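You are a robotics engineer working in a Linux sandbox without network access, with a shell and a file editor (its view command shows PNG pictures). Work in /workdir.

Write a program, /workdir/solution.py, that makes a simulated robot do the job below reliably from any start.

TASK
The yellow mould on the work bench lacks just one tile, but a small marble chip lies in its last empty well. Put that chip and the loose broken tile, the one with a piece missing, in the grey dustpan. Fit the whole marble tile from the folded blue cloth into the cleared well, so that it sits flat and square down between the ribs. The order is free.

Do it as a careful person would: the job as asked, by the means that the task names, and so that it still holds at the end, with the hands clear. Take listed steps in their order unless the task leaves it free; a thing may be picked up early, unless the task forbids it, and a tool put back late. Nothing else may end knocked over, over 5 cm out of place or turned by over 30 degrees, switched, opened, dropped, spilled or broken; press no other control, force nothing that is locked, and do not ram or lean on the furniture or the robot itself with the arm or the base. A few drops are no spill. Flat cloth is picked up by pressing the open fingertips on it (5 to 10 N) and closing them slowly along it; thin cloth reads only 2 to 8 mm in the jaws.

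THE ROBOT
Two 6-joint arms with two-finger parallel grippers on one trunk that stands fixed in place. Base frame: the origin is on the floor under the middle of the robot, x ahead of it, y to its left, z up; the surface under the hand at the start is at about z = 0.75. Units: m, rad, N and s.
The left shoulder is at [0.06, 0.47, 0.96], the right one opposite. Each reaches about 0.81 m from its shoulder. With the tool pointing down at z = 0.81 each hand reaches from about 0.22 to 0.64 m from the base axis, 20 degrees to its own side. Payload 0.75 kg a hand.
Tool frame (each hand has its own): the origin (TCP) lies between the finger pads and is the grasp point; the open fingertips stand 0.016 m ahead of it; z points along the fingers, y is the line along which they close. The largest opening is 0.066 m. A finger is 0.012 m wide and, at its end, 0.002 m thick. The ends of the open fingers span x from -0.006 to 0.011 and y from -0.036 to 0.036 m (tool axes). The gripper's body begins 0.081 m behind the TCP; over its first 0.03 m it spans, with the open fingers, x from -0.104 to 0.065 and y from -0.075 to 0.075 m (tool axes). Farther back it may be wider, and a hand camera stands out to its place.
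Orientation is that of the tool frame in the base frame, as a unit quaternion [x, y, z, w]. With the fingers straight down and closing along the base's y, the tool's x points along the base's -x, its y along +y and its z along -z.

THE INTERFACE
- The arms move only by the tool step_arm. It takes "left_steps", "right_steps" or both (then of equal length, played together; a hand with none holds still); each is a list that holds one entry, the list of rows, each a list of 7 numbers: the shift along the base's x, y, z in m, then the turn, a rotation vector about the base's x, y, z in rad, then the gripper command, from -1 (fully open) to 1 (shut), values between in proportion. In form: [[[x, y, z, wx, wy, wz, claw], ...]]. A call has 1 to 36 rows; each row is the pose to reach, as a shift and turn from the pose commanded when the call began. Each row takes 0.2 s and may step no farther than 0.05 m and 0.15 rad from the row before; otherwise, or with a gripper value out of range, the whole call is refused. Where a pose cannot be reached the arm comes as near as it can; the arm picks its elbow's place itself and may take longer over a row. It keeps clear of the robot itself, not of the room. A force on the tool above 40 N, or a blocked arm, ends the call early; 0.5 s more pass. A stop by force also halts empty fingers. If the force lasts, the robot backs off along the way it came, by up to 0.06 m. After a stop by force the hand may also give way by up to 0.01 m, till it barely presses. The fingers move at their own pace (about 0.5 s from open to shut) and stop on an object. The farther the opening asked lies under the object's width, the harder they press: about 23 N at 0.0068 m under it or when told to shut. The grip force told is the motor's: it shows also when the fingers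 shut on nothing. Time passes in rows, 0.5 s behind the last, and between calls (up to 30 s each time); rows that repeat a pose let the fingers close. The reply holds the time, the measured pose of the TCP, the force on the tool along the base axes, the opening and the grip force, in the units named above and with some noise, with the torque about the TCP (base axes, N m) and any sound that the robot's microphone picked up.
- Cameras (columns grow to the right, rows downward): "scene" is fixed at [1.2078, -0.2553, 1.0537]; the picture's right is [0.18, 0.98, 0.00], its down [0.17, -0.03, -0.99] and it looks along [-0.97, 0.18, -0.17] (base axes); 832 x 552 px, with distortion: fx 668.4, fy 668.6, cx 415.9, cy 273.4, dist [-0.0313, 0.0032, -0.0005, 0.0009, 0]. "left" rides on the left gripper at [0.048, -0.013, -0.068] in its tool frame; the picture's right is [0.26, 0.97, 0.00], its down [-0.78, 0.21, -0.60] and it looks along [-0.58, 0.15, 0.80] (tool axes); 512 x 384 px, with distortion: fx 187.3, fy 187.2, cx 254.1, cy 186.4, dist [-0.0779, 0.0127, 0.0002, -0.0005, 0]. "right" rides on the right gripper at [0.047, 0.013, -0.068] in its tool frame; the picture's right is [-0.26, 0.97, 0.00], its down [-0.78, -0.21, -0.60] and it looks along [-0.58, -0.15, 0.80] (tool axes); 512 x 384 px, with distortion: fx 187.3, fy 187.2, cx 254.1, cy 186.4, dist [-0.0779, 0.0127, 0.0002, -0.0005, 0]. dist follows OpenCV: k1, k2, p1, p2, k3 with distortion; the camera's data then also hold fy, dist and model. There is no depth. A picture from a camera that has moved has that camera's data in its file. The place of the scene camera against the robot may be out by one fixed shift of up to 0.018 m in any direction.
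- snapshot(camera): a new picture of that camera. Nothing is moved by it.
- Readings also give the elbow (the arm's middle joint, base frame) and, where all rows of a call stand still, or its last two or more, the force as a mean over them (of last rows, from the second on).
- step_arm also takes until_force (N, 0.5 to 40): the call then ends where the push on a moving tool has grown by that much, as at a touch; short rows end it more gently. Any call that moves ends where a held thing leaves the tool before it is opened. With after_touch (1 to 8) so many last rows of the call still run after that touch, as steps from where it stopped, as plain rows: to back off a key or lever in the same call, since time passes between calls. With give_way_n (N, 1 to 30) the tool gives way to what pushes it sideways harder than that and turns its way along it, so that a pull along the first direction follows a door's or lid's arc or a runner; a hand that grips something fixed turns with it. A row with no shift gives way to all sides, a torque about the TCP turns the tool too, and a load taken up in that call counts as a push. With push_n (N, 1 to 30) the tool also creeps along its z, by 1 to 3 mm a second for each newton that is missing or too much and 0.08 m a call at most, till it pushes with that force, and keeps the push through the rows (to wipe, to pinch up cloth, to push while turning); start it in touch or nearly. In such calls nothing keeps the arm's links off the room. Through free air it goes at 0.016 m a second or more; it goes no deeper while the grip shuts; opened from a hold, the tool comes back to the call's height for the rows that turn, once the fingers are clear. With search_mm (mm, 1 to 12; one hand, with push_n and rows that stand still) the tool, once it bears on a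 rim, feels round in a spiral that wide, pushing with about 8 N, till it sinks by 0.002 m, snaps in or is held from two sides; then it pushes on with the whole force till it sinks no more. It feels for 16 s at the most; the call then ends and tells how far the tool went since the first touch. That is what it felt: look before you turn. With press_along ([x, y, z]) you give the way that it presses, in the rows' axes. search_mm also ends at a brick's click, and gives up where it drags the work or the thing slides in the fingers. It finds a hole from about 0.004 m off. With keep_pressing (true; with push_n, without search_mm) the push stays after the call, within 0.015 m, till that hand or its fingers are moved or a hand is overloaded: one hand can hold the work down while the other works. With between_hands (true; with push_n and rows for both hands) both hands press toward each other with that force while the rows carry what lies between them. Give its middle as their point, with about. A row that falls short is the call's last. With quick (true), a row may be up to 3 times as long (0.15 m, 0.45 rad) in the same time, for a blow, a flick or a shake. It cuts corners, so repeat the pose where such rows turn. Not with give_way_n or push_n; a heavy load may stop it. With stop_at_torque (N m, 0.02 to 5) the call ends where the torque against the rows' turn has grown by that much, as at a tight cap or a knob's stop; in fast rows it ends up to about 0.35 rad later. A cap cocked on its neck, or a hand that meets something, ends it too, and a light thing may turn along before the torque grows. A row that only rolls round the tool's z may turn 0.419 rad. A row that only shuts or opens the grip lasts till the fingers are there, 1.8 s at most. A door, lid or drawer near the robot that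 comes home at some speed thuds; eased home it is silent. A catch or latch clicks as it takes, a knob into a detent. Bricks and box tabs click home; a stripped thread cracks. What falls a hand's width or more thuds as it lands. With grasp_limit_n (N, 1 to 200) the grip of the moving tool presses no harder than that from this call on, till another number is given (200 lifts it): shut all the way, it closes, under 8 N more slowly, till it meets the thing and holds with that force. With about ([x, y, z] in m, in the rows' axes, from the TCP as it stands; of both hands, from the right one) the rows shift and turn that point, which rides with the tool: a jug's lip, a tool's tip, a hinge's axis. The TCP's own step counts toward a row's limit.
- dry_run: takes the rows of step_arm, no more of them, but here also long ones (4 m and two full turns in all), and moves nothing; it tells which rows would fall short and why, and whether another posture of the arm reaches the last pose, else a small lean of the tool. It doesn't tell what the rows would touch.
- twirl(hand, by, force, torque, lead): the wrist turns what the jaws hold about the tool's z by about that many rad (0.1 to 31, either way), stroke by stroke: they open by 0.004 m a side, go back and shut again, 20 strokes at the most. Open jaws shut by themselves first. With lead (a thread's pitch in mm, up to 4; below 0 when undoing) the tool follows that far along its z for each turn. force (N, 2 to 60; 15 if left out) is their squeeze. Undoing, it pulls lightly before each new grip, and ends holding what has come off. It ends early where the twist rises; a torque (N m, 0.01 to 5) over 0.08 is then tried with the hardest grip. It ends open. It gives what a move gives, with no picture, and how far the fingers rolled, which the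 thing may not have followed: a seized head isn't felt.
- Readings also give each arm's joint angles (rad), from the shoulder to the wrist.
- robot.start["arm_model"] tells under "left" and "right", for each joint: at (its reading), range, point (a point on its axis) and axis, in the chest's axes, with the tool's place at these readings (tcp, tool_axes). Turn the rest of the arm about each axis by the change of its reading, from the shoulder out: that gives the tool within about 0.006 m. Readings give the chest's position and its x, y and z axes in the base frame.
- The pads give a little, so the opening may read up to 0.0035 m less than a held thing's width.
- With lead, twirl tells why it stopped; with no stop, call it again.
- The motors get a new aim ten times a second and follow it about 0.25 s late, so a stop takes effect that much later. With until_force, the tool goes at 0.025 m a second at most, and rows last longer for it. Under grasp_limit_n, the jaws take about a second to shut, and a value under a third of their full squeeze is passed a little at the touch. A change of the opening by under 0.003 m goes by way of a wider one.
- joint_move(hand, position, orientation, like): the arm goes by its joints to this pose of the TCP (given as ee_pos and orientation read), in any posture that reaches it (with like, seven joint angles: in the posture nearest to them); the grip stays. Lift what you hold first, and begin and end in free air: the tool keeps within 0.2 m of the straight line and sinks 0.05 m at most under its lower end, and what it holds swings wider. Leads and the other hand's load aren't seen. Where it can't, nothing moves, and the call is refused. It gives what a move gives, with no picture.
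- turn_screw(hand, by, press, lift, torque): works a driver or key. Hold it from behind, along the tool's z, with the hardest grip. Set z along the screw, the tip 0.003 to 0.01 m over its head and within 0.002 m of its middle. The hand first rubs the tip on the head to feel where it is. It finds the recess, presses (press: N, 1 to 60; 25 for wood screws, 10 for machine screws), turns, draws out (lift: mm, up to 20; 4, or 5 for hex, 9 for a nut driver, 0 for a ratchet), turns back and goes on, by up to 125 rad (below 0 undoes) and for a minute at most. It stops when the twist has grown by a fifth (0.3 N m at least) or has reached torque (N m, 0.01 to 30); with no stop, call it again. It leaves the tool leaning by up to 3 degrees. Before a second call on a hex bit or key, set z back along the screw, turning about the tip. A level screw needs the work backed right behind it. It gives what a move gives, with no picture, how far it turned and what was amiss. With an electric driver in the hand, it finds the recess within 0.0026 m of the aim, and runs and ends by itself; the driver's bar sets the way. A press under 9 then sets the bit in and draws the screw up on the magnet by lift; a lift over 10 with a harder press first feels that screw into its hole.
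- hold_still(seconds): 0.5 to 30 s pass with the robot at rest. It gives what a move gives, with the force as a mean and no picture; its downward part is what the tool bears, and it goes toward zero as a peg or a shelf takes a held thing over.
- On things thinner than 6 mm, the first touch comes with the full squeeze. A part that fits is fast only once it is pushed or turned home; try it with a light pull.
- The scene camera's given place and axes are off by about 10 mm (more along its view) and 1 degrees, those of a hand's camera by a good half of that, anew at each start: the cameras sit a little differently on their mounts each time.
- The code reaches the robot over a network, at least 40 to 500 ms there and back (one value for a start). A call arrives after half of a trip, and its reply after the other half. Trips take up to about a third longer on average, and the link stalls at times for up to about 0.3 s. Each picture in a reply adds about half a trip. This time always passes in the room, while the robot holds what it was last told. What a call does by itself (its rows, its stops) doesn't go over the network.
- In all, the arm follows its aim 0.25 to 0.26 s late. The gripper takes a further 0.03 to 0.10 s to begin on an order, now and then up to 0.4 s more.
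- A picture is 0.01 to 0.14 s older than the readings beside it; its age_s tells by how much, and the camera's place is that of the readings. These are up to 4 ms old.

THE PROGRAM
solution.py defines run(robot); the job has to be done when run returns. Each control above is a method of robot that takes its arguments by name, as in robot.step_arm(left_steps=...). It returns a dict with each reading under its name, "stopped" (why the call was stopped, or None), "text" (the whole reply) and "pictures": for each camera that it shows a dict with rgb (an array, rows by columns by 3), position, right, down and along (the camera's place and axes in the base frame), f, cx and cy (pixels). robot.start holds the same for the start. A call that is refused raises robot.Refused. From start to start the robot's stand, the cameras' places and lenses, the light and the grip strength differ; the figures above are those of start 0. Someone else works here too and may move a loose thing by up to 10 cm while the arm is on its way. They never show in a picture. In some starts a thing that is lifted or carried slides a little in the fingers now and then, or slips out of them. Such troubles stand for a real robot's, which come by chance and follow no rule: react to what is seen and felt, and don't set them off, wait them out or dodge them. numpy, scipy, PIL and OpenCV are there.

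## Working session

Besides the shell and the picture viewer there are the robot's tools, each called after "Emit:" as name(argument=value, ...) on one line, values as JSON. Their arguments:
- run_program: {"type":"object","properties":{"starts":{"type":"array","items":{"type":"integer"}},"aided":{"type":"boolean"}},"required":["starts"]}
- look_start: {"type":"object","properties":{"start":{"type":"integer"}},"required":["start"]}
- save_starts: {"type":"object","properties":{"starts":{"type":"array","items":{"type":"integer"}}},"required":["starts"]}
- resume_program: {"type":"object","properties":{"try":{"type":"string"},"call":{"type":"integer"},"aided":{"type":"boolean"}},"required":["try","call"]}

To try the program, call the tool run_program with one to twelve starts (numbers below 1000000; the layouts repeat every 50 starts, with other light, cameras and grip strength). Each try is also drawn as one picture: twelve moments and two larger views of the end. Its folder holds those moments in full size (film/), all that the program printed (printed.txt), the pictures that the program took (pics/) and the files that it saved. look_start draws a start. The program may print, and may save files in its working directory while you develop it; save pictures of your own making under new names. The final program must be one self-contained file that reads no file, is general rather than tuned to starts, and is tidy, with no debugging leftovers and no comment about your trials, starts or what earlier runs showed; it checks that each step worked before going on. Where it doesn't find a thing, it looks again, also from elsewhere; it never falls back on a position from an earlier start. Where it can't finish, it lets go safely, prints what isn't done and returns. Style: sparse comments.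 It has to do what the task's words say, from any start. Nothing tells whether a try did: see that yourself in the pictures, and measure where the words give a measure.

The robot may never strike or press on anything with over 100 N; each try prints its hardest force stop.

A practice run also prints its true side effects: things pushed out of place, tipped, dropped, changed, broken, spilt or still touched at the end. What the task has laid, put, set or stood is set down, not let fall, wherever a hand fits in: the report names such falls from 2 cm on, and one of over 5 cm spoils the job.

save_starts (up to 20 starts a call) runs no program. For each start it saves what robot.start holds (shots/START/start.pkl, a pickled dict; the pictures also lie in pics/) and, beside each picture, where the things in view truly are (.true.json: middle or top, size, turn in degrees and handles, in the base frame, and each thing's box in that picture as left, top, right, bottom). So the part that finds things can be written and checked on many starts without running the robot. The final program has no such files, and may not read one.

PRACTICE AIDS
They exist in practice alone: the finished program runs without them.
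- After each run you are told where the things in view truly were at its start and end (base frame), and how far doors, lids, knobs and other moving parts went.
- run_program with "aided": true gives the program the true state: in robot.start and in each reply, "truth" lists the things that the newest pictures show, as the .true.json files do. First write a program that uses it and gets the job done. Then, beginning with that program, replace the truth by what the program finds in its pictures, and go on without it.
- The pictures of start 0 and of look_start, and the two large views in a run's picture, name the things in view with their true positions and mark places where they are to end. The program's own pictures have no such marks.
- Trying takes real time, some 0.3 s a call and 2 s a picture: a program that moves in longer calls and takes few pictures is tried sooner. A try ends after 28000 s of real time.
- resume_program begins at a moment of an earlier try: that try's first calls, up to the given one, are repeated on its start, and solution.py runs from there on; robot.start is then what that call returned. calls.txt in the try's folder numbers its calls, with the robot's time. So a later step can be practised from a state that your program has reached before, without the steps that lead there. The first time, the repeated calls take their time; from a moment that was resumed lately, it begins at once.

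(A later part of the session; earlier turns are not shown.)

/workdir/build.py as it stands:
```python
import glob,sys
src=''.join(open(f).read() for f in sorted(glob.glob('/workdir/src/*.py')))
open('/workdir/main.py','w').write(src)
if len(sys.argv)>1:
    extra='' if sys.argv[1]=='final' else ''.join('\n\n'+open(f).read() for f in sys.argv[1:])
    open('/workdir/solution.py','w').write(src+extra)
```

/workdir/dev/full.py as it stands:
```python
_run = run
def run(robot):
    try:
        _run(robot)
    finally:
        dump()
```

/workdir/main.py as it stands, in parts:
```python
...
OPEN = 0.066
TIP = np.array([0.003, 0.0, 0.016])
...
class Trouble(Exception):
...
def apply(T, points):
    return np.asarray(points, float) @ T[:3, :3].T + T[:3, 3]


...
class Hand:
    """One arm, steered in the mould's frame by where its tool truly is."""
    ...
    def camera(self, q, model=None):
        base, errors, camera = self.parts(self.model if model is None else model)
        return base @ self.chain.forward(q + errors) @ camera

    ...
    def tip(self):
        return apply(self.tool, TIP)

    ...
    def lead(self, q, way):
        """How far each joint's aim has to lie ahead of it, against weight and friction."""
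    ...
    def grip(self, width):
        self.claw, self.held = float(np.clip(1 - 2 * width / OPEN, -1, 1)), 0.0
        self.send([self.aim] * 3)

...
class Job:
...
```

Emit:
run_program(starts=[14,15,16,17,18,19], aided=true)

```text
start 14: the program ran to its end; ended at 208 s after 111 calls; force stops 0; side effects: none; picture: runs/020_start14/film.png
truly, at the start (base frame, m): broken tile middle [0.295, 0.175, 0.753], turned -90.0 degrees; dustpan top [0.42, 0.28, 0.755], turned 0.0 degrees; marble chip middle [0.327, -0.032, 0.755], turned -90.0 degrees; marble tile middle [0.35, -0.41, 0.773], turned -90.0 degrees; first row third well top [0.327, -0.032, 0.753], turned 90.0 degrees; marble tile middle [0.327, -0.134, 0.756], turned -90.0 degrees; marble tile middle [0.378, -0.134, 0.756], turned -90.0 degrees; marble tile middle [0.327, -0.083, 0.756], turned -90.0 degrees; marble tile middle [0.379, -0.083, 0.756], turned 180.0 degrees; marble tile middle [0.43, -0.134, 0.756], turned 180.0 degrees; marble tile middle [0.429, -0.083, 0.756], turned -90.0 degrees; marble tile middle [0.378, -0.032, 0.756], turned -90.0 degrees; marble tile middle [0.327, 0.121, 0.756], turned 180.0 degrees; marble tile middle [0.48, -0.134, 0.756], turned 180.0 degrees; marble tile middle [0.327, 0.07, 0.756], turned 90.0 degrees; marble tile middle [0.429, -0.032, 0.756], turned -90.0 degrees
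truly, at the end (base frame, m): broken tile middle [0.441, 0.294, 0.757], turned -115.0 degrees; dustpan top [0.42, 0.28, 0.755], turned 0.0 degrees; marble chip middle [0.431, 0.23, 0.756], turned -20.0 degrees; marble tile middle [0.327, -0.033, 0.756], turned -90.0 degrees; first row third well top [0.327, -0.032, 0.753], turned 90.0 degrees; folded cleaning cloth middle [0.35, -0.441, 0.76], turned -90.0 degrees; dustpan middle [0.382, 0.28, 0.782], turned 0.0 degrees; kitchen scale tare button middle [0.534, -0.305, 0.769], slid to -0.0 (shut 0.0, open 0.002); marble tile middle [0.327, -0.134, 0.756], turned -90.0 degrees; marble tile middle [0.378, -0.134, 0.756], turned -90.0 degrees; marble tile middle [0.327, 0.121, 0.756], turned 180.0 degrees; marble tile middle [0.378, 0.121, 0.756], turned 90.0 degrees; marble tile middle [0.43, -0.134, 0.756], turned 180.0 degrees; marble tile middle [0.43, 0.121, 0.756], turned 0.0 degrees; marble tile middle [0.481, -0.134, 0.756], turned 180.0 degrees; mosaic sample board middle [0.595, -0.455, 0.756], turned -90.0 degrees
truly, parts that move: kitchen scale tare button slides from 0 (shut) to 2 (open) mm: -0 at the start, -0 to -0 on the way, -0 at the end
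[7] locate broken tile [-163.7  185.4   -8. ] 1471 False tilt [0. 0.]
[8] pick broken tile w 47.0
[11] locate broken tile [-16.3 306.5  -3. ] 1627 False tilt [0. 0.]
[13] locate chip [-127.8  -25.6   -5. ] 67 False tilt [0. 0.]
[15] pick chip w 7.0
[18] locate chip [-25.3 236.9  -3. ] 69 False tilt [0. 0.]
[26] locate tile [-104.4 -403.    12. ] 2348 False tilt [0. 0.]
[28] find [  23.  -377.    18.2] yaw -0.0 tilt [0.2 0.1]
[28] find [  23.  -377.    18.2] yaw -0.0 tilt [0.1 0.1]
[28] pick tile w 47.0
[29] find [ 0.  -0.8 11.9] yaw 0.2 tilt [-4.6  0.3]
[30] find [ 0.6  1.3 16.1] yaw 0.2 tilt [-4.9 -0.3]
[31] find [-0.  -0.3  1.2] yaw 0.0 tilt [ 0.4 -0. ]

start 15: the program ran to its end; ended at 200 s after 105 calls; force stops 0; side effects: none; picture: runs/020_start15/film.png
truly, at the start (base frame, m): broken tile middle [0.395, 0.175, 0.753], turned -90.0 degrees; dustpan top [0.52, 0.28, 0.755], turned 0.0 degrees; marble chip middle [0.427, -0.032, 0.755], turned -90.0 degrees; marble tile middle [0.45, -0.41, 0.773], turned -90.0 degrees; first row third well top [0.427, -0.032, 0.753], turned 90.0 degrees; marble tile middle [0.427, 0.121, 0.756], turned 180.0 degrees; marble tile middle [0.478, 0.121, 0.756], turned 90.0 degrees; marble tile middle [0.427, 0.07, 0.756], turned 90.0 degrees; marble tile middle [0.479, 0.07, 0.756], turned 90.0 degrees; dustpan middle [0.482, 0.28, 0.782], turned 0.0 degrees; marble tile middle [0.53, 0.121, 0.756], turned 0.0 degrees; marble tile middle [0.427, 0.019, 0.756], turned -90.0 degrees; marble tile middle [0.53, 0.07, 0.756], turned 180.0 degrees; marble tile middle [0.478, 0.019, 0.756], turned 180.0 degrees; marble tile middle [0.58, 0.121, 0.756], turned 180.0 degrees; marble tile middle [0.53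, 0.019, 0.756], turned 0.0 degrees
truly, at the end (base frame, m): broken tile middle [0.541, 0.297, 0.757], turned -109.0 degrees; dustpan top [0.52, 0.28, 0.755], turned 0.0 degrees; marble chip middle [0.521, 0.236, 0.756], turned -11.0 degrees; marble tile middle [0.427, -0.033, 0.756], turned -90.0 degrees; first row third well top [0.427, -0.032, 0.753], turned 90.0 degrees; folded cleaning cloth middle [0.45, -0.441, 0.76], turned -90.0 degrees; dustpan middle [0.482, 0.28, 0.782], turned 0.0 degrees; marble tile middle [0.428, -0.134, 0.756], turned -90.0 degrees; marble tile middle [0.427, 0.121, 0.756], turned -180.0 degrees; marble tile middle [0.479, -0.134, 0.756], turned -90.0 degrees; marble tile middle [0.478, 0.121, 0.756], turned 90.0 degrees; marble tile middle [0.428, -0.083, 0.756], turned -90.0 degrees; kitchen scale tare button middle [0.634, -0.305, 0.769], slid to -0.0 (shut 0.0, open 0.002); marble tile middle [0.53, -0.134, 0.756], turned -180.0 degrees; marble tile middle [0.479, -0.083, 0.756], turned -180.0 degrees; marble tile middle [0.427, 0.07, 0.756], turned 90.0 degrees
truly, parts that move: kitchen scale tare button slides from 0 (shut) to 2 (open) mm: -0 at the start, -0 to -0 on the way, -0 at the end
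[7] locate broken tile [-163.9  185.8   -8. ] 1451 False tilt [0. 0.]
[8] pick broken tile w 47.0
[11] locate broken tile [-17.6 309.8  -3. ] 1613 False tilt [0. 0.]
[13] locate chip [-127.7  -25.2   -5. ] 57 False tilt [0. 0.]
[15] pick chip w 7.0
[18] locate chip [-34.2 243.2  -3. ] 58 False tilt [0. 0.]
[26] locate tile [-104.4 -402.9   12. ] 2361 False tilt [0. 0.]
[27] pick tile w 46.9
[28] find [-1.3 -0.5 14. ] yaw -0.2 tilt [-7.8  0.2]
[29] find [-1.5 -0.5 13.3] yaw -0.1 tilt [-7.6  0.1]
[30] find [ 0.2 -0.4  0.9] yaw -0.3 tilt [0.2 0.2]

start 16: the program ran to its end; ended at 202 s after 106 calls; force stops 0; side effects: none; picture: runs/020_start16/film.png
truly, at the start (base frame, m): broken tile middle [0.345, 0.125, 0.753], turned -90.0 degrees; dustpan top [0.47, 0.23, 0.755], turned 0.0 degrees; marble chip middle [0.377, -0.082, 0.755], turned -90.0 degrees; marble tile middle [0.4, -0.46, 0.773], turned -90.0 degrees; first row third well top [0.377, -0.082, 0.753], turned 90.0 degrees; marble tile middle [0.377, 0.071, 0.756], turned 180.0 degrees; marble tile middle [0.428, 0.071, 0.756], turned 90.0 degrees; marble tile middle [0.377, 0.02, 0.756], turned 90.0 degrees; marble tile middle [0.429, 0.02, 0.756], turned 90.0 degrees; marble tile middle [0.48, 0.071, 0.756], turned 0.0 degrees; marble tile middle [0.377, -0.031, 0.756], turned -90.0 degrees; dustpan middle [0.432, 0.23, 0.782], turned 0.0 degrees; marble tile middle [0.48, 0.02, 0.756], turned 180.0 degrees; marble tile middle [0.428, -0.031, 0.756], turned 180.0 degrees; marble tile middle [0.53, 0.071, 0.756], turned 180.0 degrees; marble tile middle [0.48, -0.031, 0.756], turned 0.0 degrees
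truly, at the end (base frame, m): broken tile middle [0.489, 0.245, 0.757], turned -119.0 degrees; dustpan top [0.471, 0.232, 0.755], turned 0.0 degrees; marble chip middle [0.475, 0.187, 0.756], turned -16.0 degrees; marble tile middle [0.377, -0.083, 0.756], turned -90.0 degrees; first row third well top [0.377, -0.082, 0.753], turned 90.0 degrees; folded cleaning cloth middle [0.4, -0.49, 0.76], turned -90.0 degrees; dustpan middle [0.433, 0.232, 0.782], turned 0.0 degrees; marble tile middle [0.377, -0.184, 0.756], turned -90.0 degrees; marble tile middle [0.428, -0.184, 0.756], turned -90.0 degrees; marble tile middle [0.479, -0.184, 0.756], turned 180.0 degrees; kitchen scale tare button middle [0.584, -0.355, 0.769], slid to -0.0 (shut 0.0, open 0.002); marble tile middle [0.377, -0.133, 0.756], turned -90.0 degrees; marble tile middle [0.428, -0.133, 0.756], turned 180.0 degrees; marble tile middle [0.53, -0.184, 0.756], turned 180.0 degrees; marble tile middle [0.479, -0.133, 0.756], turned -90.0 degrees; marble tile middle [0.428, -0.082, 0.756], turned -90.0 degrees
truly, parts that move: kitchen scale tare button slides from 0 (shut) to 2 (open) mm: -0 at the start, -0 to -0 on the way, -0 at the end
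[7] locate broken tile [-163.9  185.4   -8. ] 1432 False tilt [0. 0.]
[8] pick broken tile w 47.3
[11] locate broken tile [-17.  307.4  -3. ] 1609 False tilt [0. 0.]
[13] locate chip [-127.7  -25.2   -5. ] 64 False tilt [0. 0.]
[15] pick chip w 6.5
[18] locate chip [-30.4 244.5  -3. ] 52 False tilt [0. 0.]
[26] locate tile [-103.4 -403.4   12. ] 2335 False tilt [0. 0.]
[27] pick tile w 46.8
[28] find [-0.5 -0.4 15.5] yaw -0.3 tilt [-0.6  0.4]
[29] find [-0.9 -0.  11.1] yaw 0.4 tilt [-1.2  0.3]
[30] find [-0.2 -0.4  0.7] yaw -0.4 tilt [-0.   0.2]

start 17: the program ran to its end; ended at 205 s after 111 calls; force stops 0; side effects: none; picture: runs/020_start17/film.png
truly, at the start (base frame, m): broken tile middle [0.345, 0.175, 0.753], turned -90.0 degrees; dustpan top [0.47, 0.28, 0.755], turned 0.0 degrees; marble chip middle [0.377, -0.032, 0.755], turned -90.0 degrees; marble tile middle [0.4, -0.41, 0.773], turned -90.0 degrees; first row third well top [0.377, -0.032, 0.753], turned 90.0 degrees; marble tile middle [0.377, 0.121, 0.756], turned 180.0 degrees; marble tile middle [0.428, 0.121, 0.756], turned 90.0 degrees; marble tile middle [0.377, 0.07, 0.756], turned 90.0 degrees; marble tile middle [0.429, 0.07, 0.756], turned 90.0 degrees; marble tile middle [0.48, 0.121, 0.756], turned 0.0 degrees; marble tile middle [0.48, 0.07, 0.756], turned 180.0 degrees; marble tile middle [0.378, 0.019, 0.756], turned -90.0 degrees; marble tile middle [0.428, 0.019, 0.756], turned 180.0 degrees; marble tile middle [0.53, 0.121, 0.756], turned 180.0 degrees; marble tile middle [0.48, 0.019, 0.756], turned 0.0 degrees; dustpan middle [0.432, 0.28, 0.782], turned 0.0 degrees
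truly, at the end (base frame, m): broken tile middle [0.489, 0.297, 0.757], turned -109.0 degrees; dustpan top [0.469, 0.277, 0.755], turned 0.0 degrees; marble chip middle [0.474, 0.228, 0.756], turned -16.0 degrees; marble tile middle [0.379, -0.032, 0.756], turned -90.0 degrees; first row third well top [0.379, -0.032, 0.753], turned 90.0 degrees; folded cleaning cloth middle [0.4, -0.436, 0.76], turned -90.0 degrees; dustpan middle [0.431, 0.277, 0.782], turned 0.0 degrees; marble tile middle [0.379, -0.134, 0.756], turned -90.0 degrees; kitchen scale tare button middle [0.584, -0.305, 0.769], slid to -0.0 (shut 0.0, open 0.002); marble tile middle [0.43, -0.134, 0.756], turned -90.0 degrees; marble tile middle [0.379, 0.121, 0.756], turned -180.0 degrees; marble tile middle [0.43, 0.121, 0.756], turned 90.0 degrees; marble tile middle [0.481, -0.134, 0.756], turned -180.0 degrees; marble tile middle [0.379, -0.083, 0.756], turned -90.0 degrees; marble tile middle [0.481, 0.121, 0.756], turned 0.0 degrees; marble tile middle [0.43, -0.083, 0.756], turned -180.0 degrees
truly, parts that move: kitchen scale tare button slides from 0 (shut) to 2 (open) mm: -0 at the start, -0 to -0 on the way, -0 at the end
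[7] locate broken tile [-163.8  185.7   -8. ] 1462 False tilt [0. 0.]
[8] pick broken tile w 47.7
[11] locate broken tile [-18.8 308.8  -3. ] 1606 False tilt [0. 0.]
[13] locate chip [-127.8  -25.1   -5. ] 58 False tilt [0. 0.]
[15] pick chip w 6.8
[18] locate chip [-32.4 235.3  -3. ] 56 False tilt [0. 0.]
[26] locate tile [-104.7 -403.    12. ] 2314 False tilt [0. 0.]
[27] pick tile w 47.1
[28] find [-1.2 -2.7 14.1] yaw 0.5 tilt [-0.   0.3]
[29] find [ 0.1 -0.6 12. ] yaw -0.1 tilt [-0.5  0.1]
[30] find [0.1 0.1 3.3] yaw 0.1 tilt [ 6.7 -0.1]
[32] nudge done
[33] find [0.2 0.1 0.5] yaw 0.1 tilt [-0.1 -0. ]

start 18: the program ran to its end; ended at 247 s after 129 calls; force stops 0; side effects: none; picture: runs/020_start18/film.png
truly, at the start (base frame, m): broken tile middle [0.395, 0.125, 0.753], turned -90.0 degrees; dustpan top [0.52, 0.23, 0.755], turned 0.0 degrees; marble chip middle [0.427, -0.082, 0.755], turned -90.0 degrees; marble tile middle [0.45, -0.46, 0.773], turned -90.0 degrees; first row third well top [0.427, -0.082, 0.753], turned 90.0 degrees; marble tile middle [0.427, -0.184, 0.756], turned -90.0 degrees; marble tile middle [0.478, -0.184, 0.756], turned -90.0 degrees; marble tile middle [0.427, -0.133, 0.756], turned -90.0 degrees; marble tile middle [0.479, -0.133, 0.756], turned -180.0 degrees; marble tile middle [0.53, -0.184, 0.756], turned 180.0 degrees; marble tile middle [0.427, 0.071, 0.756], turned 180.0 degrees; marble tile middle [0.427, 0.02, 0.756], turned 90.0 degrees; marble tile middle [0.529, -0.133, 0.756], turned -90.0 degrees; marble tile middle [0.478, 0.071, 0.756], turned 90.0 degrees; marble tile middle [0.478, -0.082, 0.756], turned -90.0 degrees; marble tile middle [0.581, -0.184, 0.756], turned 180.0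 degrees
truly, at the end (base frame, m): broken tile middle [0.54, 0.248, 0.757], turned -115.0 degrees; dustpan top [0.52, 0.23, 0.755], turned 0.0 degrees; marble chip middle [0.518, 0.186, 0.756], turned -77.0 degrees; marble tile middle [0.428, -0.082, 0.756], turned -180.0 degrees; first row third well top [0.427, -0.082, 0.753], turned 90.0 degrees; folded cleaning cloth middle [0.45, -0.488, 0.76], turned -90.0 degrees; marble tile middle [0.427, -0.184, 0.756], turned -90.0 degrees; dustpan middle [0.482, 0.23, 0.782], turned 0.0 degrees; marble tile middle [0.478, -0.184, 0.756], turned -90.0 degrees; marble tile middle [0.427, -0.133, 0.756], turned -90.0 degrees; marble tile middle [0.53, -0.184, 0.756], turned -180.0 degrees; marble tile middle [0.478, -0.133, 0.756], turned -180.0 degrees; kitchen scale tare button middle [0.634, -0.355, 0.769], slid to -0.0 (shut 0.0, open 0.002); marble tile middle [0.529, -0.133, 0.756], turned -90.0 degrees; marble tile middle [0.58, -0.184, 0.756], turned -180.0 degrees; marble tile middle [0.427, 0.071, 0.756], turned -180.0 degrees
truly, parts that move: kitchen scale tare button slides from 0 (shut) to 2 (open) mm: -0 at the start, -0 to -0 on the way, -0 at the end
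[7] locate broken tile [-163.7  185.6   -8. ] 1465 False tilt [0. 0.]
[8] pick broken tile w 46.9
[11] locate broken tile [-17.3 310.6  -3. ] 1631 False tilt [0. 0.]
[13] locate chip [-127.7  -25.4   -5. ] 62 False tilt [0. 0.]
[15] pick chip w 11.6
[18] locate chip [-37.7 243.8  -3. ] 61 False tilt [0. 0.]
[26] locate tile [-104.  -404.1   12. ] 2381 False tilt [0. 0.]
[27] pick tile w 46.9
tile: the right arm stopped: stopped in row 29 (right hand): the held thing left the tool; the commanded pose is now the measured one
   at [-127.9  -92.1   29.9] w 0.0
[28] find [  4.7 -76.4   5.2] yaw -0.0 tilt [-0.6  0.1]
[28] locate tile [-122.7 -101.9   -0.8] 2304 False tilt [-0.6  0.1]
[29] find [  4.2 -76.6   7.2] yaw -0.2 tilt [0.4 0. ]
[29] find [  4.2 -76.6   7.2] yaw -0.2 tilt [0.4 0. ]
[29] pick tile w 46.9
tile: the right arm stopped: stopped in row 10 (right hand): the held thing left the tool; the commanded pose is now the measured one
   at [-132.7  -29.4   29.1] w 0.0
[30] find [  2.  -15.2   6.5] yaw 1.2 tilt [0.1 2.1]
[31] find [  1.8 -14.9   6.5] yaw 1.1 tilt [-0.4  2.1]
[31] find [  1.8 -14.9   6.5] yaw 1.1 tilt [-0.4  2.1]
[31] pick tile w 46.9
[32] find [-0.2  0.  17.4] yaw -0.2 tilt [ 0.6 -0.6]
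[33] find [ 0.7 -0.2 12.7] yaw -0.2 tilt [ 0.3 -0.5]
[34] find [0.7 0.3 0.9] yaw 0.2 tilt [0.3 0.3]

start 19: the program ran to its end; ended at 188 s after 103 calls; force stops 0; side effects: none; picture: runs/020_start19/film.png
truly, at the start (base frame, m): broken tile middle [0.295, 0.225, 0.753], turned -90.0 degrees; dustpan top [0.42, 0.33, 0.755], turned 0.0 degrees; marble chip middle [0.328, 0.018, 0.755], turned -90.0 degrees; marble tile middle [0.35, -0.36, 0.773], turned -90.0 degrees; first row third well top [0.328, 0.018, 0.753], turned 90.0 degrees; marble tile middle [0.378, 0.171, 0.756], turned 90.0 degrees; marble tile middle [0.327, 0.171, 0.756], turned 180.0 degrees; marble tile middle [0.43, 0.171, 0.756], turned 0.0 degrees; marble tile middle [0.379, 0.12, 0.756], turned 90.0 degrees; marble tile middle [0.327, 0.12, 0.756], turned 90.0 degrees; marble tile middle [0.43, 0.12, 0.756], turned 180.0 degrees; marble tile middle [0.48, 0.171, 0.756], turned 180.0 degrees; marble tile middle [0.379, 0.069, 0.756], turned 180.0 degrees; dustpan middle [0.382, 0.33, 0.782], turned 0.0 degrees; marble tile middle [0.481, 0.12, 0.756], turned -90.0 degrees; marble tile middle [0.328, 0.069, 0.756], turned -90.0 degrees
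truly, at the end (base frame, m): broken tile middle [0.439, 0.348, 0.757], turned -108.0 degrees; dustpan top [0.419, 0.327, 0.755], turned 0.0 degrees; marble chip middle [0.432, 0.277, 0.756], turned -15.0 degrees; marble tile middle [0.327, 0.018, 0.756], turned -90.0 degrees; first row third well top [0.328, 0.018, 0.753], turned 90.0 degrees; folded cleaning cloth middle [0.35, -0.391, 0.76], turned -90.0 degrees; dustpan middle [0.381, 0.327, 0.782], turned 0.0 degrees; marble tile middle [0.327, 0.171, 0.756], turned 180.0 degrees; marble tile middle [0.378, 0.171, 0.756], turned 90.0 degrees; kitchen scale tare button middle [0.534, -0.255, 0.769], slid to -0.0 (shut 0.0, open 0.002); marble tile middle [0.43, 0.171, 0.756], turned 0.0 degrees; marble tile middle [0.327, 0.12, 0.756], turned 90.0 degrees; marble tile middle [0.48, 0.171, 0.756], turned 180.0 degrees; marble tile middle [0.379, 0.12, 0.756], turned 90.0 degrees; marble tile middle [0.43, 0.12, 0.756], turned 180.0 degrees; mosaic sample board middle [0.595, -0.405, 0.756], turned -90.0 degrees
truly, parts that move: kitchen scale tare button slides from 0 (shut) to 2 (open) mm: -0 at the start, -0 to -0 on the way, -0 at the end
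[7] locate broken tile [-163.8  185.7   -8. ] 1453 False tilt [0. 0.]
[8] pick broken tile w 46.8
[11] locate broken tile [-19.4 311.1  -3. ] 1604 False tilt [0. 0.]
[13] locate chip [-127.8  -25.4   -5. ] 59 False tilt [0. 0.]
[14] pick chip w 7.0
[17] locate chip [-24.1 233.7  -3. ] 62 False tilt [0. 0.]
[25] locate tile [-104.3 -403.1   12. ] 2341 False tilt [0. 0.]
[26] pick tile w 46.8
[27] find [ 1.   0.4 18.3] yaw 0.2 tilt [-0.5 -0.5]
[28] find [-1.9 -1.2 10.3] yaw -0.1 tilt [-0.1 -0.3]
[29] find [0.2 0.3 0.7] yaw -0.4 tilt [0.  0.1]
```

```bash
cd /workdir && cat > dev/inject.py <<'EOF'
DROPS = None
_carry, _send = Job.carry, Hand.send
def carry(self, hand, corners, heading):
    kind = self.kind_now
    todo = self.drops.get(kind, [])
    hand.drop_when = todo.pop(0) if todo else None
    hand.drop_from = hand.tip.copy()
    try:
        _carry(self, hand, corners, heading)
    finally:
        hand.drop_when = None
def send(self, aims):
    when = getattr(self, 'drop_when', None)
    if when is None:
        return _send(self, aims)
    self.drop_when = None
    tips = np.array([apply(self.camera(a - self.lead(a, self.way)) @ self.fix @ inv(self.mount), TIP) for a in aims])
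    run_ = np.r_[0, np.cumsum(norm(np.diff(tips[:, :2], axis=0), axis=1))]
    key, value = when
    v = {'s': run_, 'y': tips[:, 1], 'x': tips[:, 0]}[key]
    k = int(np.argmax(v >= value)) if (v >= value).any() else None
    if k is None or k < 1:
        return _send(self, aims)
    t = (value - v[k - 1]) / (v[k] - v[k - 1])
    last = aims[k - 1] + t * (aims[k] - aims[k - 1])
    _send(self, aims[:k] + [last, last])
    held = self.held
    self.grip(min(OPEN, self.width + 0.012))
    print(f'   DROPPED at {self.tip * 1000}')
    self.held = 0.0
    raise Trouble('injected drop')
Job.carry, Hand.send = carry, send
_pick = Job.pick
def pick(self, hand, kind, piece):
    self.kind_now = kind
    return _pick(self, hand, kind, piece)
Job.pick = pick
_init = Job.__init__
def init(self, robot):
    _init(self, robot)
    rng = np.random.default_rng(int(abs(robot.start['left_ee_pos'][0] * 1e6) + abs(robot.start['right_ee_pos'][1] * 1e8)))
    self.drops = plan_drops(rng)
    print('drops', {k: [(a, round(b * 1000)) for a, b in v] for k, v in self.drops.items()})
Job.__init__ = init
EOF
cat > dev/d1.py <<'EOF'
def plan_drops(rng):
    u = rng.uniform
    return {'broken tile': [('s', u(0.03, 0.2)), ('s', u(0.05, 0.2))],
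            'chip': [('s', u(0.01, 0.15)), ('s', u(0.03, 0.2))],
            'tile': [('y', u(-0.375, -0.335)), ('y', u(-0.19, -0.14)), ('y', u(-0.07, -0.03))]}
EOF
python3 build.py dev/head.py dev/inject.py dev/d1.py dev/full.py && python3 -c "import solution"
```

```text
(no output)
```

Emit:
run_program(starts=[20,21,22,23], aided=true)

```text
start 20: the program ran to its end; ended at 351 s after 162 calls; force stops 0; side effects: none; picture: runs/021_start20/film.png
truly, at the start (base frame, m): broken tile middle [0.295, 0.175, 0.753], turned -90.0 degrees; dustpan top [0.42, 0.28, 0.755], turned 0.0 degrees; marble chip middle [0.327, -0.032, 0.755], turned -90.0 degrees; marble tile middle [0.35, -0.41, 0.773], turned -90.0 degrees; first row third well top [0.327, -0.032, 0.753], turned 90.0 degrees; marble tile middle [0.378, 0.121, 0.756], turned 90.0 degrees; marble tile middle [0.43, 0.121, 0.756], turned 0.0 degrees; marble tile middle [0.379, 0.07, 0.756], turned 90.0 degrees; marble tile middle [0.43, 0.07, 0.756], turned 180.0 degrees; marble tile middle [0.327, 0.121, 0.756], turned 180.0 degrees; marble tile middle [0.48, 0.121, 0.756], turned 180.0 degrees; marble tile middle [0.327, 0.07, 0.756], turned 90.0 degrees; marble tile middle [0.481, 0.07, 0.756], turned -90.0 degrees; marble tile middle [0.378, 0.019, 0.756], turned 180.0 degrees; marble tile middle [0.43, 0.019, 0.756], turned 0.0 degrees; marble tile middle [0.327, 0.019, 0.756], turned -90.0 degrees
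truly, at the end (base frame, m): broken tile middle [0.441, 0.298, 0.757], turned -113.0 degrees; dustpan top [0.42, 0.28, 0.755], turned 0.0 degrees; marble chip middle [0.345, -0.017, 0.755], turned -90.0 degrees; marble tile middle [0.35, -0.41, 0.773], turned -90.0 degrees; first row third well top [0.328, -0.032, 0.753], turned 90.0 degrees; folded cleaning cloth middle [0.35, -0.44, 0.76], turned -90.0 degrees; dustpan middle [0.382, 0.28, 0.782], turned 0.0 degrees; kitchen scale tare button middle [0.534, -0.305, 0.769], slid to -0.0 (shut 0.0, open 0.002); marble tile middle [0.328, -0.134, 0.756], turned -90.0 degrees; marble tile middle [0.379, -0.134, 0.756], turned -90.0 degrees; marble tile middle [0.43, -0.134, 0.756], turned -180.0 degrees; marble tile middle [0.327, 0.121, 0.756], turned -180.0 degrees; marble tile middle [0.378, 0.121, 0.756], turned 90.0 degrees; marble tile middle [0.43, 0.121, 0.756], turned 0.0 degrees; marble tile middle [0.481, -0.134, 0.756], turned -180.0 degrees; mosaic sample board middle [0.595, -0.455, 0.756], turned -90.0 degrees
truly, parts that move: kitchen scale tare button slides from 0 (shut) to 2 (open) mm: -0 at the start, -0 to -0 on the way, -0 at the end
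oken tile': [('s', 54), ('s', 76)], 'chip': [('s', 24), ('s', 86)], 'tile': [('y', -371), ('y', -148), ('y', -69)]}
[7] locate broken tile [-163.9  185.6   -8. ] 1442 False tilt [0. 0.]
[8] pick broken tile w 46.9
   DROPPED at [-175.7  141.3   12.2]
broken tile: injected drop
   at [-175.7  141.3   12.2] w 58.9
[11] locate broken tile [-166.1  146.1   -8. ] 1442 True tilt [0. 0.]
[12] pick broken tile w 46.9
   DROPPED at [-147.3  103.1   13. ]
broken tile: injected drop
   at [-147.3  103.1   13. ] w 58.9
[16] locate broken tile [-137.7  107.1    1. ] 1442 True tilt [0. 0.]
[17] pick broken tile w 46.9
[20] locate broken tile [-17.  311.2  -3. ] 1633 False tilt [0. 0.]
[22] locate chip [-127.8  -25.3   -5. ] 62 False tilt [0. 0.]
[23] pick chip w 7.0
   DROPPED at [-110.   -11.2   10. ]
chip: injected drop
   at [-110.   -11.2   10. ] w 19.2
[25] locate chip [-110.    -8.8   -5. ] 69 False tilt [0. 0.]
chip: the fingers don't fit round the chip
   at [-109.9   22.2  106.6] w 65.9
[27] locate chip [-110.1   -9.2   -5. ] 69 False tilt [0. 0.]
chip: the fingers don't fit round the chip
   at [-110.6   22.4  105.5] w 65.9
[29] locate chip [-109.9   -8.9   -5. ] 63 False tilt [0. 0.]
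chip: the fingers don't fit round the chip
   at [-109.4   22.9  106.1] w 65.9
[31] locate chip [-110.2   -9.2   -5. ] 62 False tilt [0. 0.]
chip: the fingers don't fit round the chip
   at [-110.1   21.9  105.3] w 65.9
[33] locate chip [-109.9   -9.    -5. ] 63 False tilt [0. 0.]
chip: the fingers don't fit round the chip
   at [-109.9   23.3  106.3] w 65.9
[35] locate chip [-110.1   -9.3   -5. ] 66 False tilt [0. 0.]
chip: the fingers don't fit round the chip
   at [-110.1   21.7  105.7] w 65.9
[37] locate chip [-109.8   -9.    -5. ] 65 False tilt [0. 0.]
chip: the fingers don't fit round the chip
   at [-109.8   22.9  105.2] w 65.9
[39] locate chip [-110.1   -8.9   -5. ] 70 False tilt [0. 0.]
chip: the fingers don't fit round the chip
   at [-109.8   21.5  106.2] w 65.9
[41] locate chip [-110.    -9.1   -5. ] 68 False tilt [0. 0.]
chip: the fingers don't fit round the chip
   at [-109.9   22.2  106.5] w 65.9
[43] locate chip [-110.    -8.8   -5. ] 73 False tilt [0. 0.]
chip: the fingers don't fit round the chip
   at [-110.8   21.7  106.7] w 65.9
[45] locate chip [-109.9   -9.2   -5. ] 69 False tilt [0. 0.]
chip: the fingers don't fit round the chip
   at [-109.8   23.9  105.9] w 65.9
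Not done: the chip is not in the dustpan.
Not done: the whole tile does not sit in the well.

start 21: the program ran to its end; ended at 1010 s after 499 calls; force stops 0; side effects: broken tile on the floor; picture: runs/021_start21/film.png
truly, at the start (base frame, m): broken tile middle [0.395, 0.175, 0.753], turned -90.0 degrees; dustpan top [0.52, 0.28, 0.755], turned 0.0 degrees; marble chip middle [0.427, -0.032, 0.755], turned -90.0 degrees; marble tile middle [0.45, -0.41, 0.773], turned -90.0 degrees; first row third well top [0.427, -0.032, 0.753], turned 90.0 degrees; marble tile middle [0.427, 0.121, 0.756], turned 180.0 degrees; marble tile middle [0.427, 0.07, 0.756], turned 90.0 degrees; marble tile middle [0.478, 0.121, 0.756], turned 90.0 degrees; marble tile middle [0.427, -0.134, 0.756], turned -90.0 degrees; marble tile middle [0.428, 0.019, 0.756], turned -90.0 degrees; marble tile middle [0.427, -0.083, 0.756], turned -90.0 degrees; marble tile middle [0.479, 0.07, 0.756], turned 90.0 degrees; marble tile middle [0.478, -0.134, 0.756], turned -90.0 degrees; marble tile middle [0.478, 0.019, 0.756], turned 180.0 degrees; marble tile middle [0.53, 0.121, 0.756], turned 0.0 degrees; marble tile middle [0.479, -0.083, 0.756], turned 180.0 degrees
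truly, at the end (base frame, m): broken tile middle [0.339, -0.096, 0.003], turned 4.0 degrees; dustpan top [0.52, 0.28, 0.755], turned 0.0 degrees; marble chip middle [0.527, 0.239, 0.756], turned -11.0 degrees; marble tile middle [0.433, -0.032, 0.756], turned 89.0 degrees; first row third well top [0.434, -0.032, 0.753], turned 89.0 degrees; folded cleaning cloth middle [0.45, -0.441, 0.76], turned -90.0 degrees; dustpan middle [0.482, 0.28, 0.782], turned 0.0 degrees; marble tile middle [0.432, -0.133, 0.756], turned -91.0 degrees; marble tile middle [0.483, -0.134, 0.756], turned -91.0 degrees; marble tile middle [0.436, 0.121, 0.756], turned 179.0 degrees; kitchen scale tare button middle [0.634, -0.305, 0.769], slid to -0.0 (shut 0.0, open 0.002); marble tile middle [0.433, -0.082, 0.756], turned -91.0 degrees; marble tile middle [0.486, 0.12, 0.756], turned 89.0 degrees; marble tile middle [0.534, -0.135, 0.756], turned 179.0 degrees; marble tile middle [0.484, -0.083, 0.756], turned 179.0 degrees; marble tile middle [0.436, 0.071, 0.756], turned 89.0 degrees
truly, parts that move: kitchen scale tare button slides from 0 (shut) to 2 (open) mm: -0 at the start, -0 to -0 on the way, -0 at the end
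fit round the broken tile
   at [ 65.1 335.  165.4] w 65.9
[101] locate broken tile [133. 140.   1.] 1430 True tilt [0. 0.]
broken tile: the fingers don't fit round the broken tile
   at [115.3 338.6 158.3] w 65.9
[112] locate broken tile [ 25.8 139.2   1. ] 1430 True tilt [0. 0.]
broken tile: the broken tile is not in the jaws
   at [ 34.6 131.4  27.2] w 47.7
[128] locate broken tile [ 33.  145.6   1. ] 1430 True tilt [0. 0.]
broken tile: the broken tile is not in the jaws
   at [ 38.6 129.   32.5] w 43.7
[132] locate chip [-127.3  -25.    -5. ] 54 False tilt [0. 0.]
[135] pick chip w 5.2
   DROPPED at [-94.   14.4  11.8]
chip: injected drop
   at [-94.   14.4  11.8] w 17.4
[137] locate chip [-102.8   22.4    1. ] 59 True tilt [0. 0.]
[139] pick chip w 5.9
   DROPPED at [-92.9  30.4  14.5]
chip: injected drop
   at [-92.9  30.4  14.5] w 17.8
[141] locate chip [-92.1  34.4   1. ] 59 True tilt [0. 0.]
[145] pick chip w 6.7
[148] locate chip [-37.7 246.   -3. ] 50 False tilt [0. 0.]
[156] locate tile [-104.9 -403.9   12. ] 2358 False tilt [0. 0.]
[157] pick tile w 47.0
   DROPPED at [-111.4 -354.2   20.1]
tile: injected drop
   at [-111.4 -354.2   20.1] w 58.8
[158] find [  18.6 -315.5    7.8] yaw 0.6 tilt [-0.3 26. ]
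[158] locate tile [-108.9 -343.7    2.5] 2304 False tilt [-0.3 26. ]
[159] find [  17.8 -315.4    7.6] yaw 0.5 tilt [-0.2 26.1]
[159] find [  17.8 -315.4    7.6] yaw 0.5 tilt [-0.2 26.1]
[159] pick tile w 47.0
   DROPPED at [-123.5 -138.2   11.1]
tile: injected drop
   at [-123.5 -138.2   11.1] w 58.8
[160] find [   3.9 -112.6    6.1] yaw 0.6 tilt [ 0.5 -0.1]
[160] locate tile [-123.7 -138.1    0.1] 2304 False tilt [ 0.5 -0.1]
[161] find [   4.  -112.9    7. ] yaw 0.6 tilt [ 0.7 -0.2]
[161] find [   4.  -112.9    7. ] yaw 0.6 tilt [ 0.7 -0.2]
[161] pick tile w 47.0
   DROPPED at [-127.8  -57.6   11.9]
tile: injected drop
   at [-127.8  -57.6   11.9] w 58.8
[162] find [ -0.  -32.5   6.4] yaw 0.5 tilt [0.3 0.3]
[162] locate tile [-127.5  -58.1    0.4] 2304 False tilt [0.3 0.3]
[163] find [ -0.2 -32.6   7. ] yaw 0.5 tilt [ 0.2 -0.4]
[163] find [ -0.2 -32.6   7. ] yaw 0.5 tilt [ 0.2 -0.4]
[163] pick tile w 46.6
[164] find [-3.4 -3.3 17.1] yaw 0.6 tilt [-5.3  0.3]
[165] find [-2.4 -1.9 12.4] yaw -0.0 tilt [-5.5  0.5]
[166] find [2.1 0.7 6. ] yaw -0.2 tilt [ 0. -0.]
[168] nudge done
[169] find [-0.3  0.6  3.7] yaw 0.0 tilt [ 0.  -5.6]
[171] nudge done
[172] find [-0.3 -0.4  1.2] yaw 0.1 tilt [0.  0.4]
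Not done: the broken tile is not in the dustpan.

start 22: the program ran to its end; ended at 421 s after 245 calls; force stops 0; side effects: none; picture: runs/021_start22/film.png
truly, at the start (base frame, m): broken tile middle [0.345, 0.125, 0.753], turned -90.0 degrees; dustpan top [0.47, 0.23, 0.755], turned 0.0 degrees; marble chip middle [0.377, -0.082, 0.755], turned -90.0 degrees; marble tile middle [0.4, -0.46, 0.773], turned -90.0 degrees; first row third well top [0.377, -0.082, 0.753], turned 90.0 degrees; marble tile middle [0.377, 0.071, 0.756], turned 180.0 degrees; marble tile middle [0.377, 0.02, 0.756], turned 90.0 degrees; marble tile middle [0.377, -0.133, 0.756], turned -90.0 degrees; marble tile middle [0.377, -0.184, 0.756], turned -90.0 degrees; marble tile middle [0.377, -0.031, 0.756], turned -90.0 degrees; marble tile middle [0.428, 0.071, 0.756], turned 90.0 degrees; marble tile middle [0.429, 0.02, 0.756], turned 90.0 degrees; marble tile middle [0.428, -0.133, 0.756], turned 180.0 degrees; marble tile middle [0.428, -0.031, 0.756], turned 180.0 degrees; marble tile middle [0.428, -0.082, 0.756], turned -90.0 degrees; marble tile middle [0.428, -0.184, 0.756], turned -90.0 degrees
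truly, at the end (base frame, m): broken tile middle [0.34, 0.095, 0.76], turned -90.0 degrees; dustpan top [0.47, 0.23, 0.755], turned 0.0 degrees; marble chip middle [0.532, 0.136, 0.757], turned -15.0 degrees; marble tile middle [0.377, -0.082, 0.756], turned -180.0 degrees; first row third well top [0.377, -0.082, 0.753], turned 90.0 degrees; folded cleaning cloth middle [0.4, -0.49, 0.76], turned -90.0 degrees; marble tile middle [0.377, -0.184, 0.756], turned -90.0 degrees; dustpan middle [0.432, 0.23, 0.782], turned 0.0 degrees; marble tile middle [0.428, -0.184, 0.756], turned -90.0 degrees; marble tile middle [0.479, -0.184, 0.756], turned 180.0 degrees; kitchen scale tare button middle [0.584, -0.355, 0.769], slid to -0.0 (shut 0.0, open 0.002); marble tile middle [0.377, -0.132, 0.756], turned -90.0 degrees; marble tile middle [0.428, -0.133, 0.756], turned 180.0 degrees; marble tile middle [0.53, -0.184, 0.756], turned 180.0 degrees; marble tile middle [0.479, -0.133, 0.756], turned -90.0 degrees; marble tile middle [0.377, 0.071, 0.756], turned 180.0 degrees
truly, parts that move: kitchen scale tare button slides from 0 (shut) to 2 (open) mm: -0 at the start, -0 to -0 on the way, -0 at the end
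. 0.]
broken tile: the broken tile is no longer where it was
   at [-176.4  153.4   18. ] w 65.8
[41] locate broken tile [-169.4  160.4   -8. ] 1430 False tilt [0. 0.]
broken tile: the broken tile is no longer where it was
   at [-176.8  152.8   17.8] w 65.8
[45] locate broken tile [-169.6  160.3   -8. ] 1425 False tilt [0. 0.]
broken tile: the broken tile is no longer where it was
   at [-178.8  153.2   17.6] w 65.8
[49] locate broken tile [-169.7  160.3   -8. ] 1431 False tilt [0. 0.]
broken tile: the broken tile is no longer where it was
   at [-178.1  154.7   17.7] w 65.8
[53] locate broken tile [-169.8  160.3   -8. ] 1427 False tilt [0. 0.]
broken tile: the broken tile is no longer where it was
   at [-179.6  153.4   18.5] w 65.8
[56] locate chip [-127.7  -25.4   -5. ] 74 False tilt [0. 0.]
[57] pick chip w 6.5
   DROPPED at [-40.9  69.6  15.6]
chip: injected drop
   at [-40.9  69.6  15.6] w 18.0
[59] locate chip [-42.5  75.2   1. ] 76 True tilt [0. 0.]
[60] pick chip w 6.5
   DROPPED at [ 28.6 188.9  29.5]
chip: injected drop
   at [ 28.6 188.9  29.5] w 18.5
[62] locate chip [ 26.  193.1  -3. ] 74 False tilt [0. 0.]
[70] locate tile [-103.7 -403.7   12. ] 2398 False tilt [0. 0.]
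[71] pick tile w 46.7
   DROPPED at [-108.3 -367.9   22.2]
tile: injected drop
   at [-108.3 -367.9   22.2] w 58.7
[72] find [  19.6 -342.5   18. ] yaw -0.0 tilt [-0.7 -0.3]
[72] locate tile [-107.8 -368.    12. ] 2304 False tilt [-0.7 -0.3]
[73] find [  19.4 -342.5   18.8] yaw -0.1 tilt [0.1 0. ]
[73] find [  19.4 -342.5   18.8] yaw -0.1 tilt [0.1 0. ]
[73] pick tile w 46.7
   DROPPED at [-119.5 -180.5   10.7]
tile: injected drop
   at [-119.5 -180.5   10.7] w 58.7
[74] find [   7.6 -154.9    1. ] yaw -0.0 tilt [ -0.7 -11.5]
[74] locate tile [-119.8 -179.2   -4.8] 2304 False tilt [ -0.7 -11.5]
[75] find [   7.  -155.1    2.6] yaw -0.4 tilt [ -0.7 -11.2]
[75] find [   7.  -155.1    2.6] yaw -0.4 tilt [ -0.7 -11.2]
[75] pick tile w 46.7
   DROPPED at [-127.8  -55.1   13.2]
tile: injected drop
   at [-127.8  -55.1   13.2] w 58.7
[76] find [ -0.3 -30.2   6. ] yaw 43.8 tilt [-0.2  1. ]
[76] locate tile [-127.8  -55.8   -0. ] 2304 False tilt [-0.2  1. ]
[77] find [ -0.4 -30.3   7.1] yaw 43.8 tilt [0.1 0.2]
[77] find [ -0.4 -30.3   7.1] yaw 43.8 tilt [0.1 0.2]
[77] pick tile w 46.7
[78] find [-0.5 -0.3 17.8] yaw 0.2 tilt [ 0.4 -0. ]
[79] find [-0.6  0.9 12.8] yaw -0.0 tilt [0.2 0. ]
[80] find [-0.2  0.5  0.9] yaw -0.0 tilt [0.3 0.5]
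Not done: the broken tile is not in the dustpan.

start 23: the program ran to its end; ended at 497 s after 278 calls; force stops 0; side effects: bench chip tipped; picture: runs/021_start23/film.png
truly, at the start (base frame, m): broken tile middle [0.345, 0.175, 0.753], turned -90.0 degrees; dustpan top [0.47, 0.28, 0.755], turned 0.0 degrees; marble chip middle [0.377, -0.032, 0.755], turned -90.0 degrees; marble tile middle [0.4, -0.41, 0.773], turned -90.0 degrees; first row third well top [0.377, -0.032, 0.753], turned 90.0 degrees; marble tile middle [0.377, -0.134, 0.756], turned -90.0 degrees; marble tile middle [0.428, -0.134, 0.756], turned -90.0 degrees; marble tile middle [0.377, -0.083, 0.756], turned -90.0 degrees; marble tile middle [0.48, -0.134, 0.756], turned 180.0 degrees; marble tile middle [0.429, -0.083, 0.756], turned -180.0 degrees; marble tile middle [0.479, -0.083, 0.756], turned -90.0 degrees; marble tile middle [0.531, -0.134, 0.756], turned 180.0 degrees; marble tile middle [0.428, -0.032, 0.756], turned -90.0 degrees; marble tile middle [0.531, -0.083, 0.756], turned 90.0 degrees; marble tile middle [0.479, -0.032, 0.756], turned -90.0 degrees; marble tile middle [0.377, 0.019, 0.756], turned -90.0 degrees
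truly, at the end (base frame, m): broken tile middle [0.34, 0.149, 0.76], turned -91.0 degrees; dustpan top [0.47, 0.28, 0.755], turned 0.0 degrees; marble chip middle [0.537, 0.183, 0.757], turned 16.0 degrees; marble tile middle [0.379, -0.033, 0.756], turned 90.0 degrees; first row third well top [0.379, -0.032, 0.753], turned 90.0 degrees; folded cleaning cloth middle [0.4, -0.442, 0.76], turned -90.0 degrees; dustpan middle [0.432, 0.28, 0.782], turned 0.0 degrees; marble tile middle [0.38, -0.134, 0.756], turned -90.0 degrees; kitchen scale tare button middle [0.584, -0.305, 0.769], slid to -0.0 (shut 0.0, open 0.002); marble tile middle [0.43, -0.134, 0.756], turned -90.0 degrees; marble tile middle [0.378, 0.121, 0.756], turned -180.0 degrees; marble tile middle [0.429, 0.121, 0.756], turned 90.0 degrees; marble tile middle [0.481, -0.134, 0.756], turned -180.0 degrees; marble tile middle [0.379, -0.084, 0.756], turned -90.0 degrees; marble tile middle [0.48, 0.121, 0.756], turned 0.0 degrees; marble tile middle [0.429, -0.083, 0.756], turned -180.0 degrees
truly, parts that move: kitchen scale tare button slides from 0 (shut) to 2 (open) mm: -0 at the start, -0 to -0 on the way, -0 at the end
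.2  159.1   15.2] w 66.0
[47] locate broken tile [-169.6  163.7   -8. ] 1416 False tilt [0. 0.]
broken tile: the broken tile is no longer where it was
   at [-178.2  158.6   17.1] w 66.0
[52] locate broken tile [-169.7  163.7   -8. ] 1414 False tilt [0. 0.]
broken tile: the broken tile is no longer where it was
   at [-178.1  158.9   17.4] w 66.0
[57] locate broken tile [-169.9  163.8   -8. ] 1411 False tilt [0. 0.]
broken tile: the broken tile is no longer where it was
   at [-178.6  158.4   18.7] w 66.0
[62] locate broken tile [-169.7  163.7   -8. ] 1416 False tilt [0. 0.]
broken tile: the broken tile is no longer where it was
   at [-178.3  157.6   17.3] w 66.0
[65] locate chip [-127.7  -25.1   -5. ] 50 False tilt [0. 0.]
[67] pick chip w 7.0
   DROPPED at [-63.2  49.5  15.3]
chip: injected drop
   at [-63.2  49.5  15.3] w 19.0
[69] locate chip [-67.2  67.1   1. ] 59 True tilt [0. 0.]
[70] pick chip w 11.4
   DROPPED at [ 29.1 190.1  29.1]
chip: injected drop
   at [ 29.1 190.1  29.1] w 23.5
[72] locate chip [ 30.8 190.2  -3. ] 60 False tilt [0. 0.]
[80] locate tile [-105.3 -402.7   12. ] 2337 False tilt [0. 0.]
[81] pick tile w 46.9
   DROPPED at [-107.  -354.2   22.1]
tile: injected drop
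   at [-107.  -354.2   22.1] w 58.8
[82] find [  18.5 -314.3    8. ] yaw -0.3 tilt [ 0.5 26.1]
[82] locate tile [-109.1 -342.5    2.7] 2304 False tilt [ 0.5 26.1]
[83] find [  18.1 -315.1    8.1] yaw -0.3 tilt [ 0.4 26.5]
[83] find [  18.1 -315.1    8.1] yaw -0.3 tilt [ 0.4 26.5]
[83] pick tile w 46.9
   DROPPED at [-120.5 -141.6   10.5]
tile: injected drop
   at [-120.5 -141.6   10.5] w 58.8
[84] find [   6.6 -117.     5.8] yaw -0.3 tilt [-0.3  0.5]
[84] locate tile [-120.9 -142.5   -0.2] 2304 False tilt [-0.3  0.5]
[85] find [   6.  -117.4    7.2] yaw -0.4 tilt [-0. -0.]
[85] find [   6.  -117.4    7.1] yaw -0.4 tilt [-0.1 -0. ]
[85] pick tile w 46.9
   DROPPED at [-127.   -53.8   10.5]
tile: injected drop
   at [-127.   -53.8   10.5] w 58.8
[86] find [  0.6 -28.    6.3] yaw -20.1 tilt [-0.2  0.8]
[86] locate tile [-126.9  -53.5    0.3] 2304 False tilt [-0.2  0.8]
[87] find [  0.5 -28.    7.1] yaw -20.1 tilt [-0.   0.3]
[87] find [  0.5 -28.    7.1] yaw -20.1 tilt [-0.   0.3]
[87] pick tile w 46.9
[88] find [ 0.  -3.7 17.4] yaw -0.1 tilt [-0.1 -0.6]
[89] find [-1.2 -2.  10. ] yaw -0.1 tilt [-0.2  0. ]
[90] find [ 0.3 -0.1  3.3] yaw -0.9 tilt [6.9 0.3]
[92] nudge done
[93] find [ 0.8 -0.5  0.5] yaw -0.2 tilt [0.2 0.3]
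Not done: the broken tile is not in the dustpan.
```

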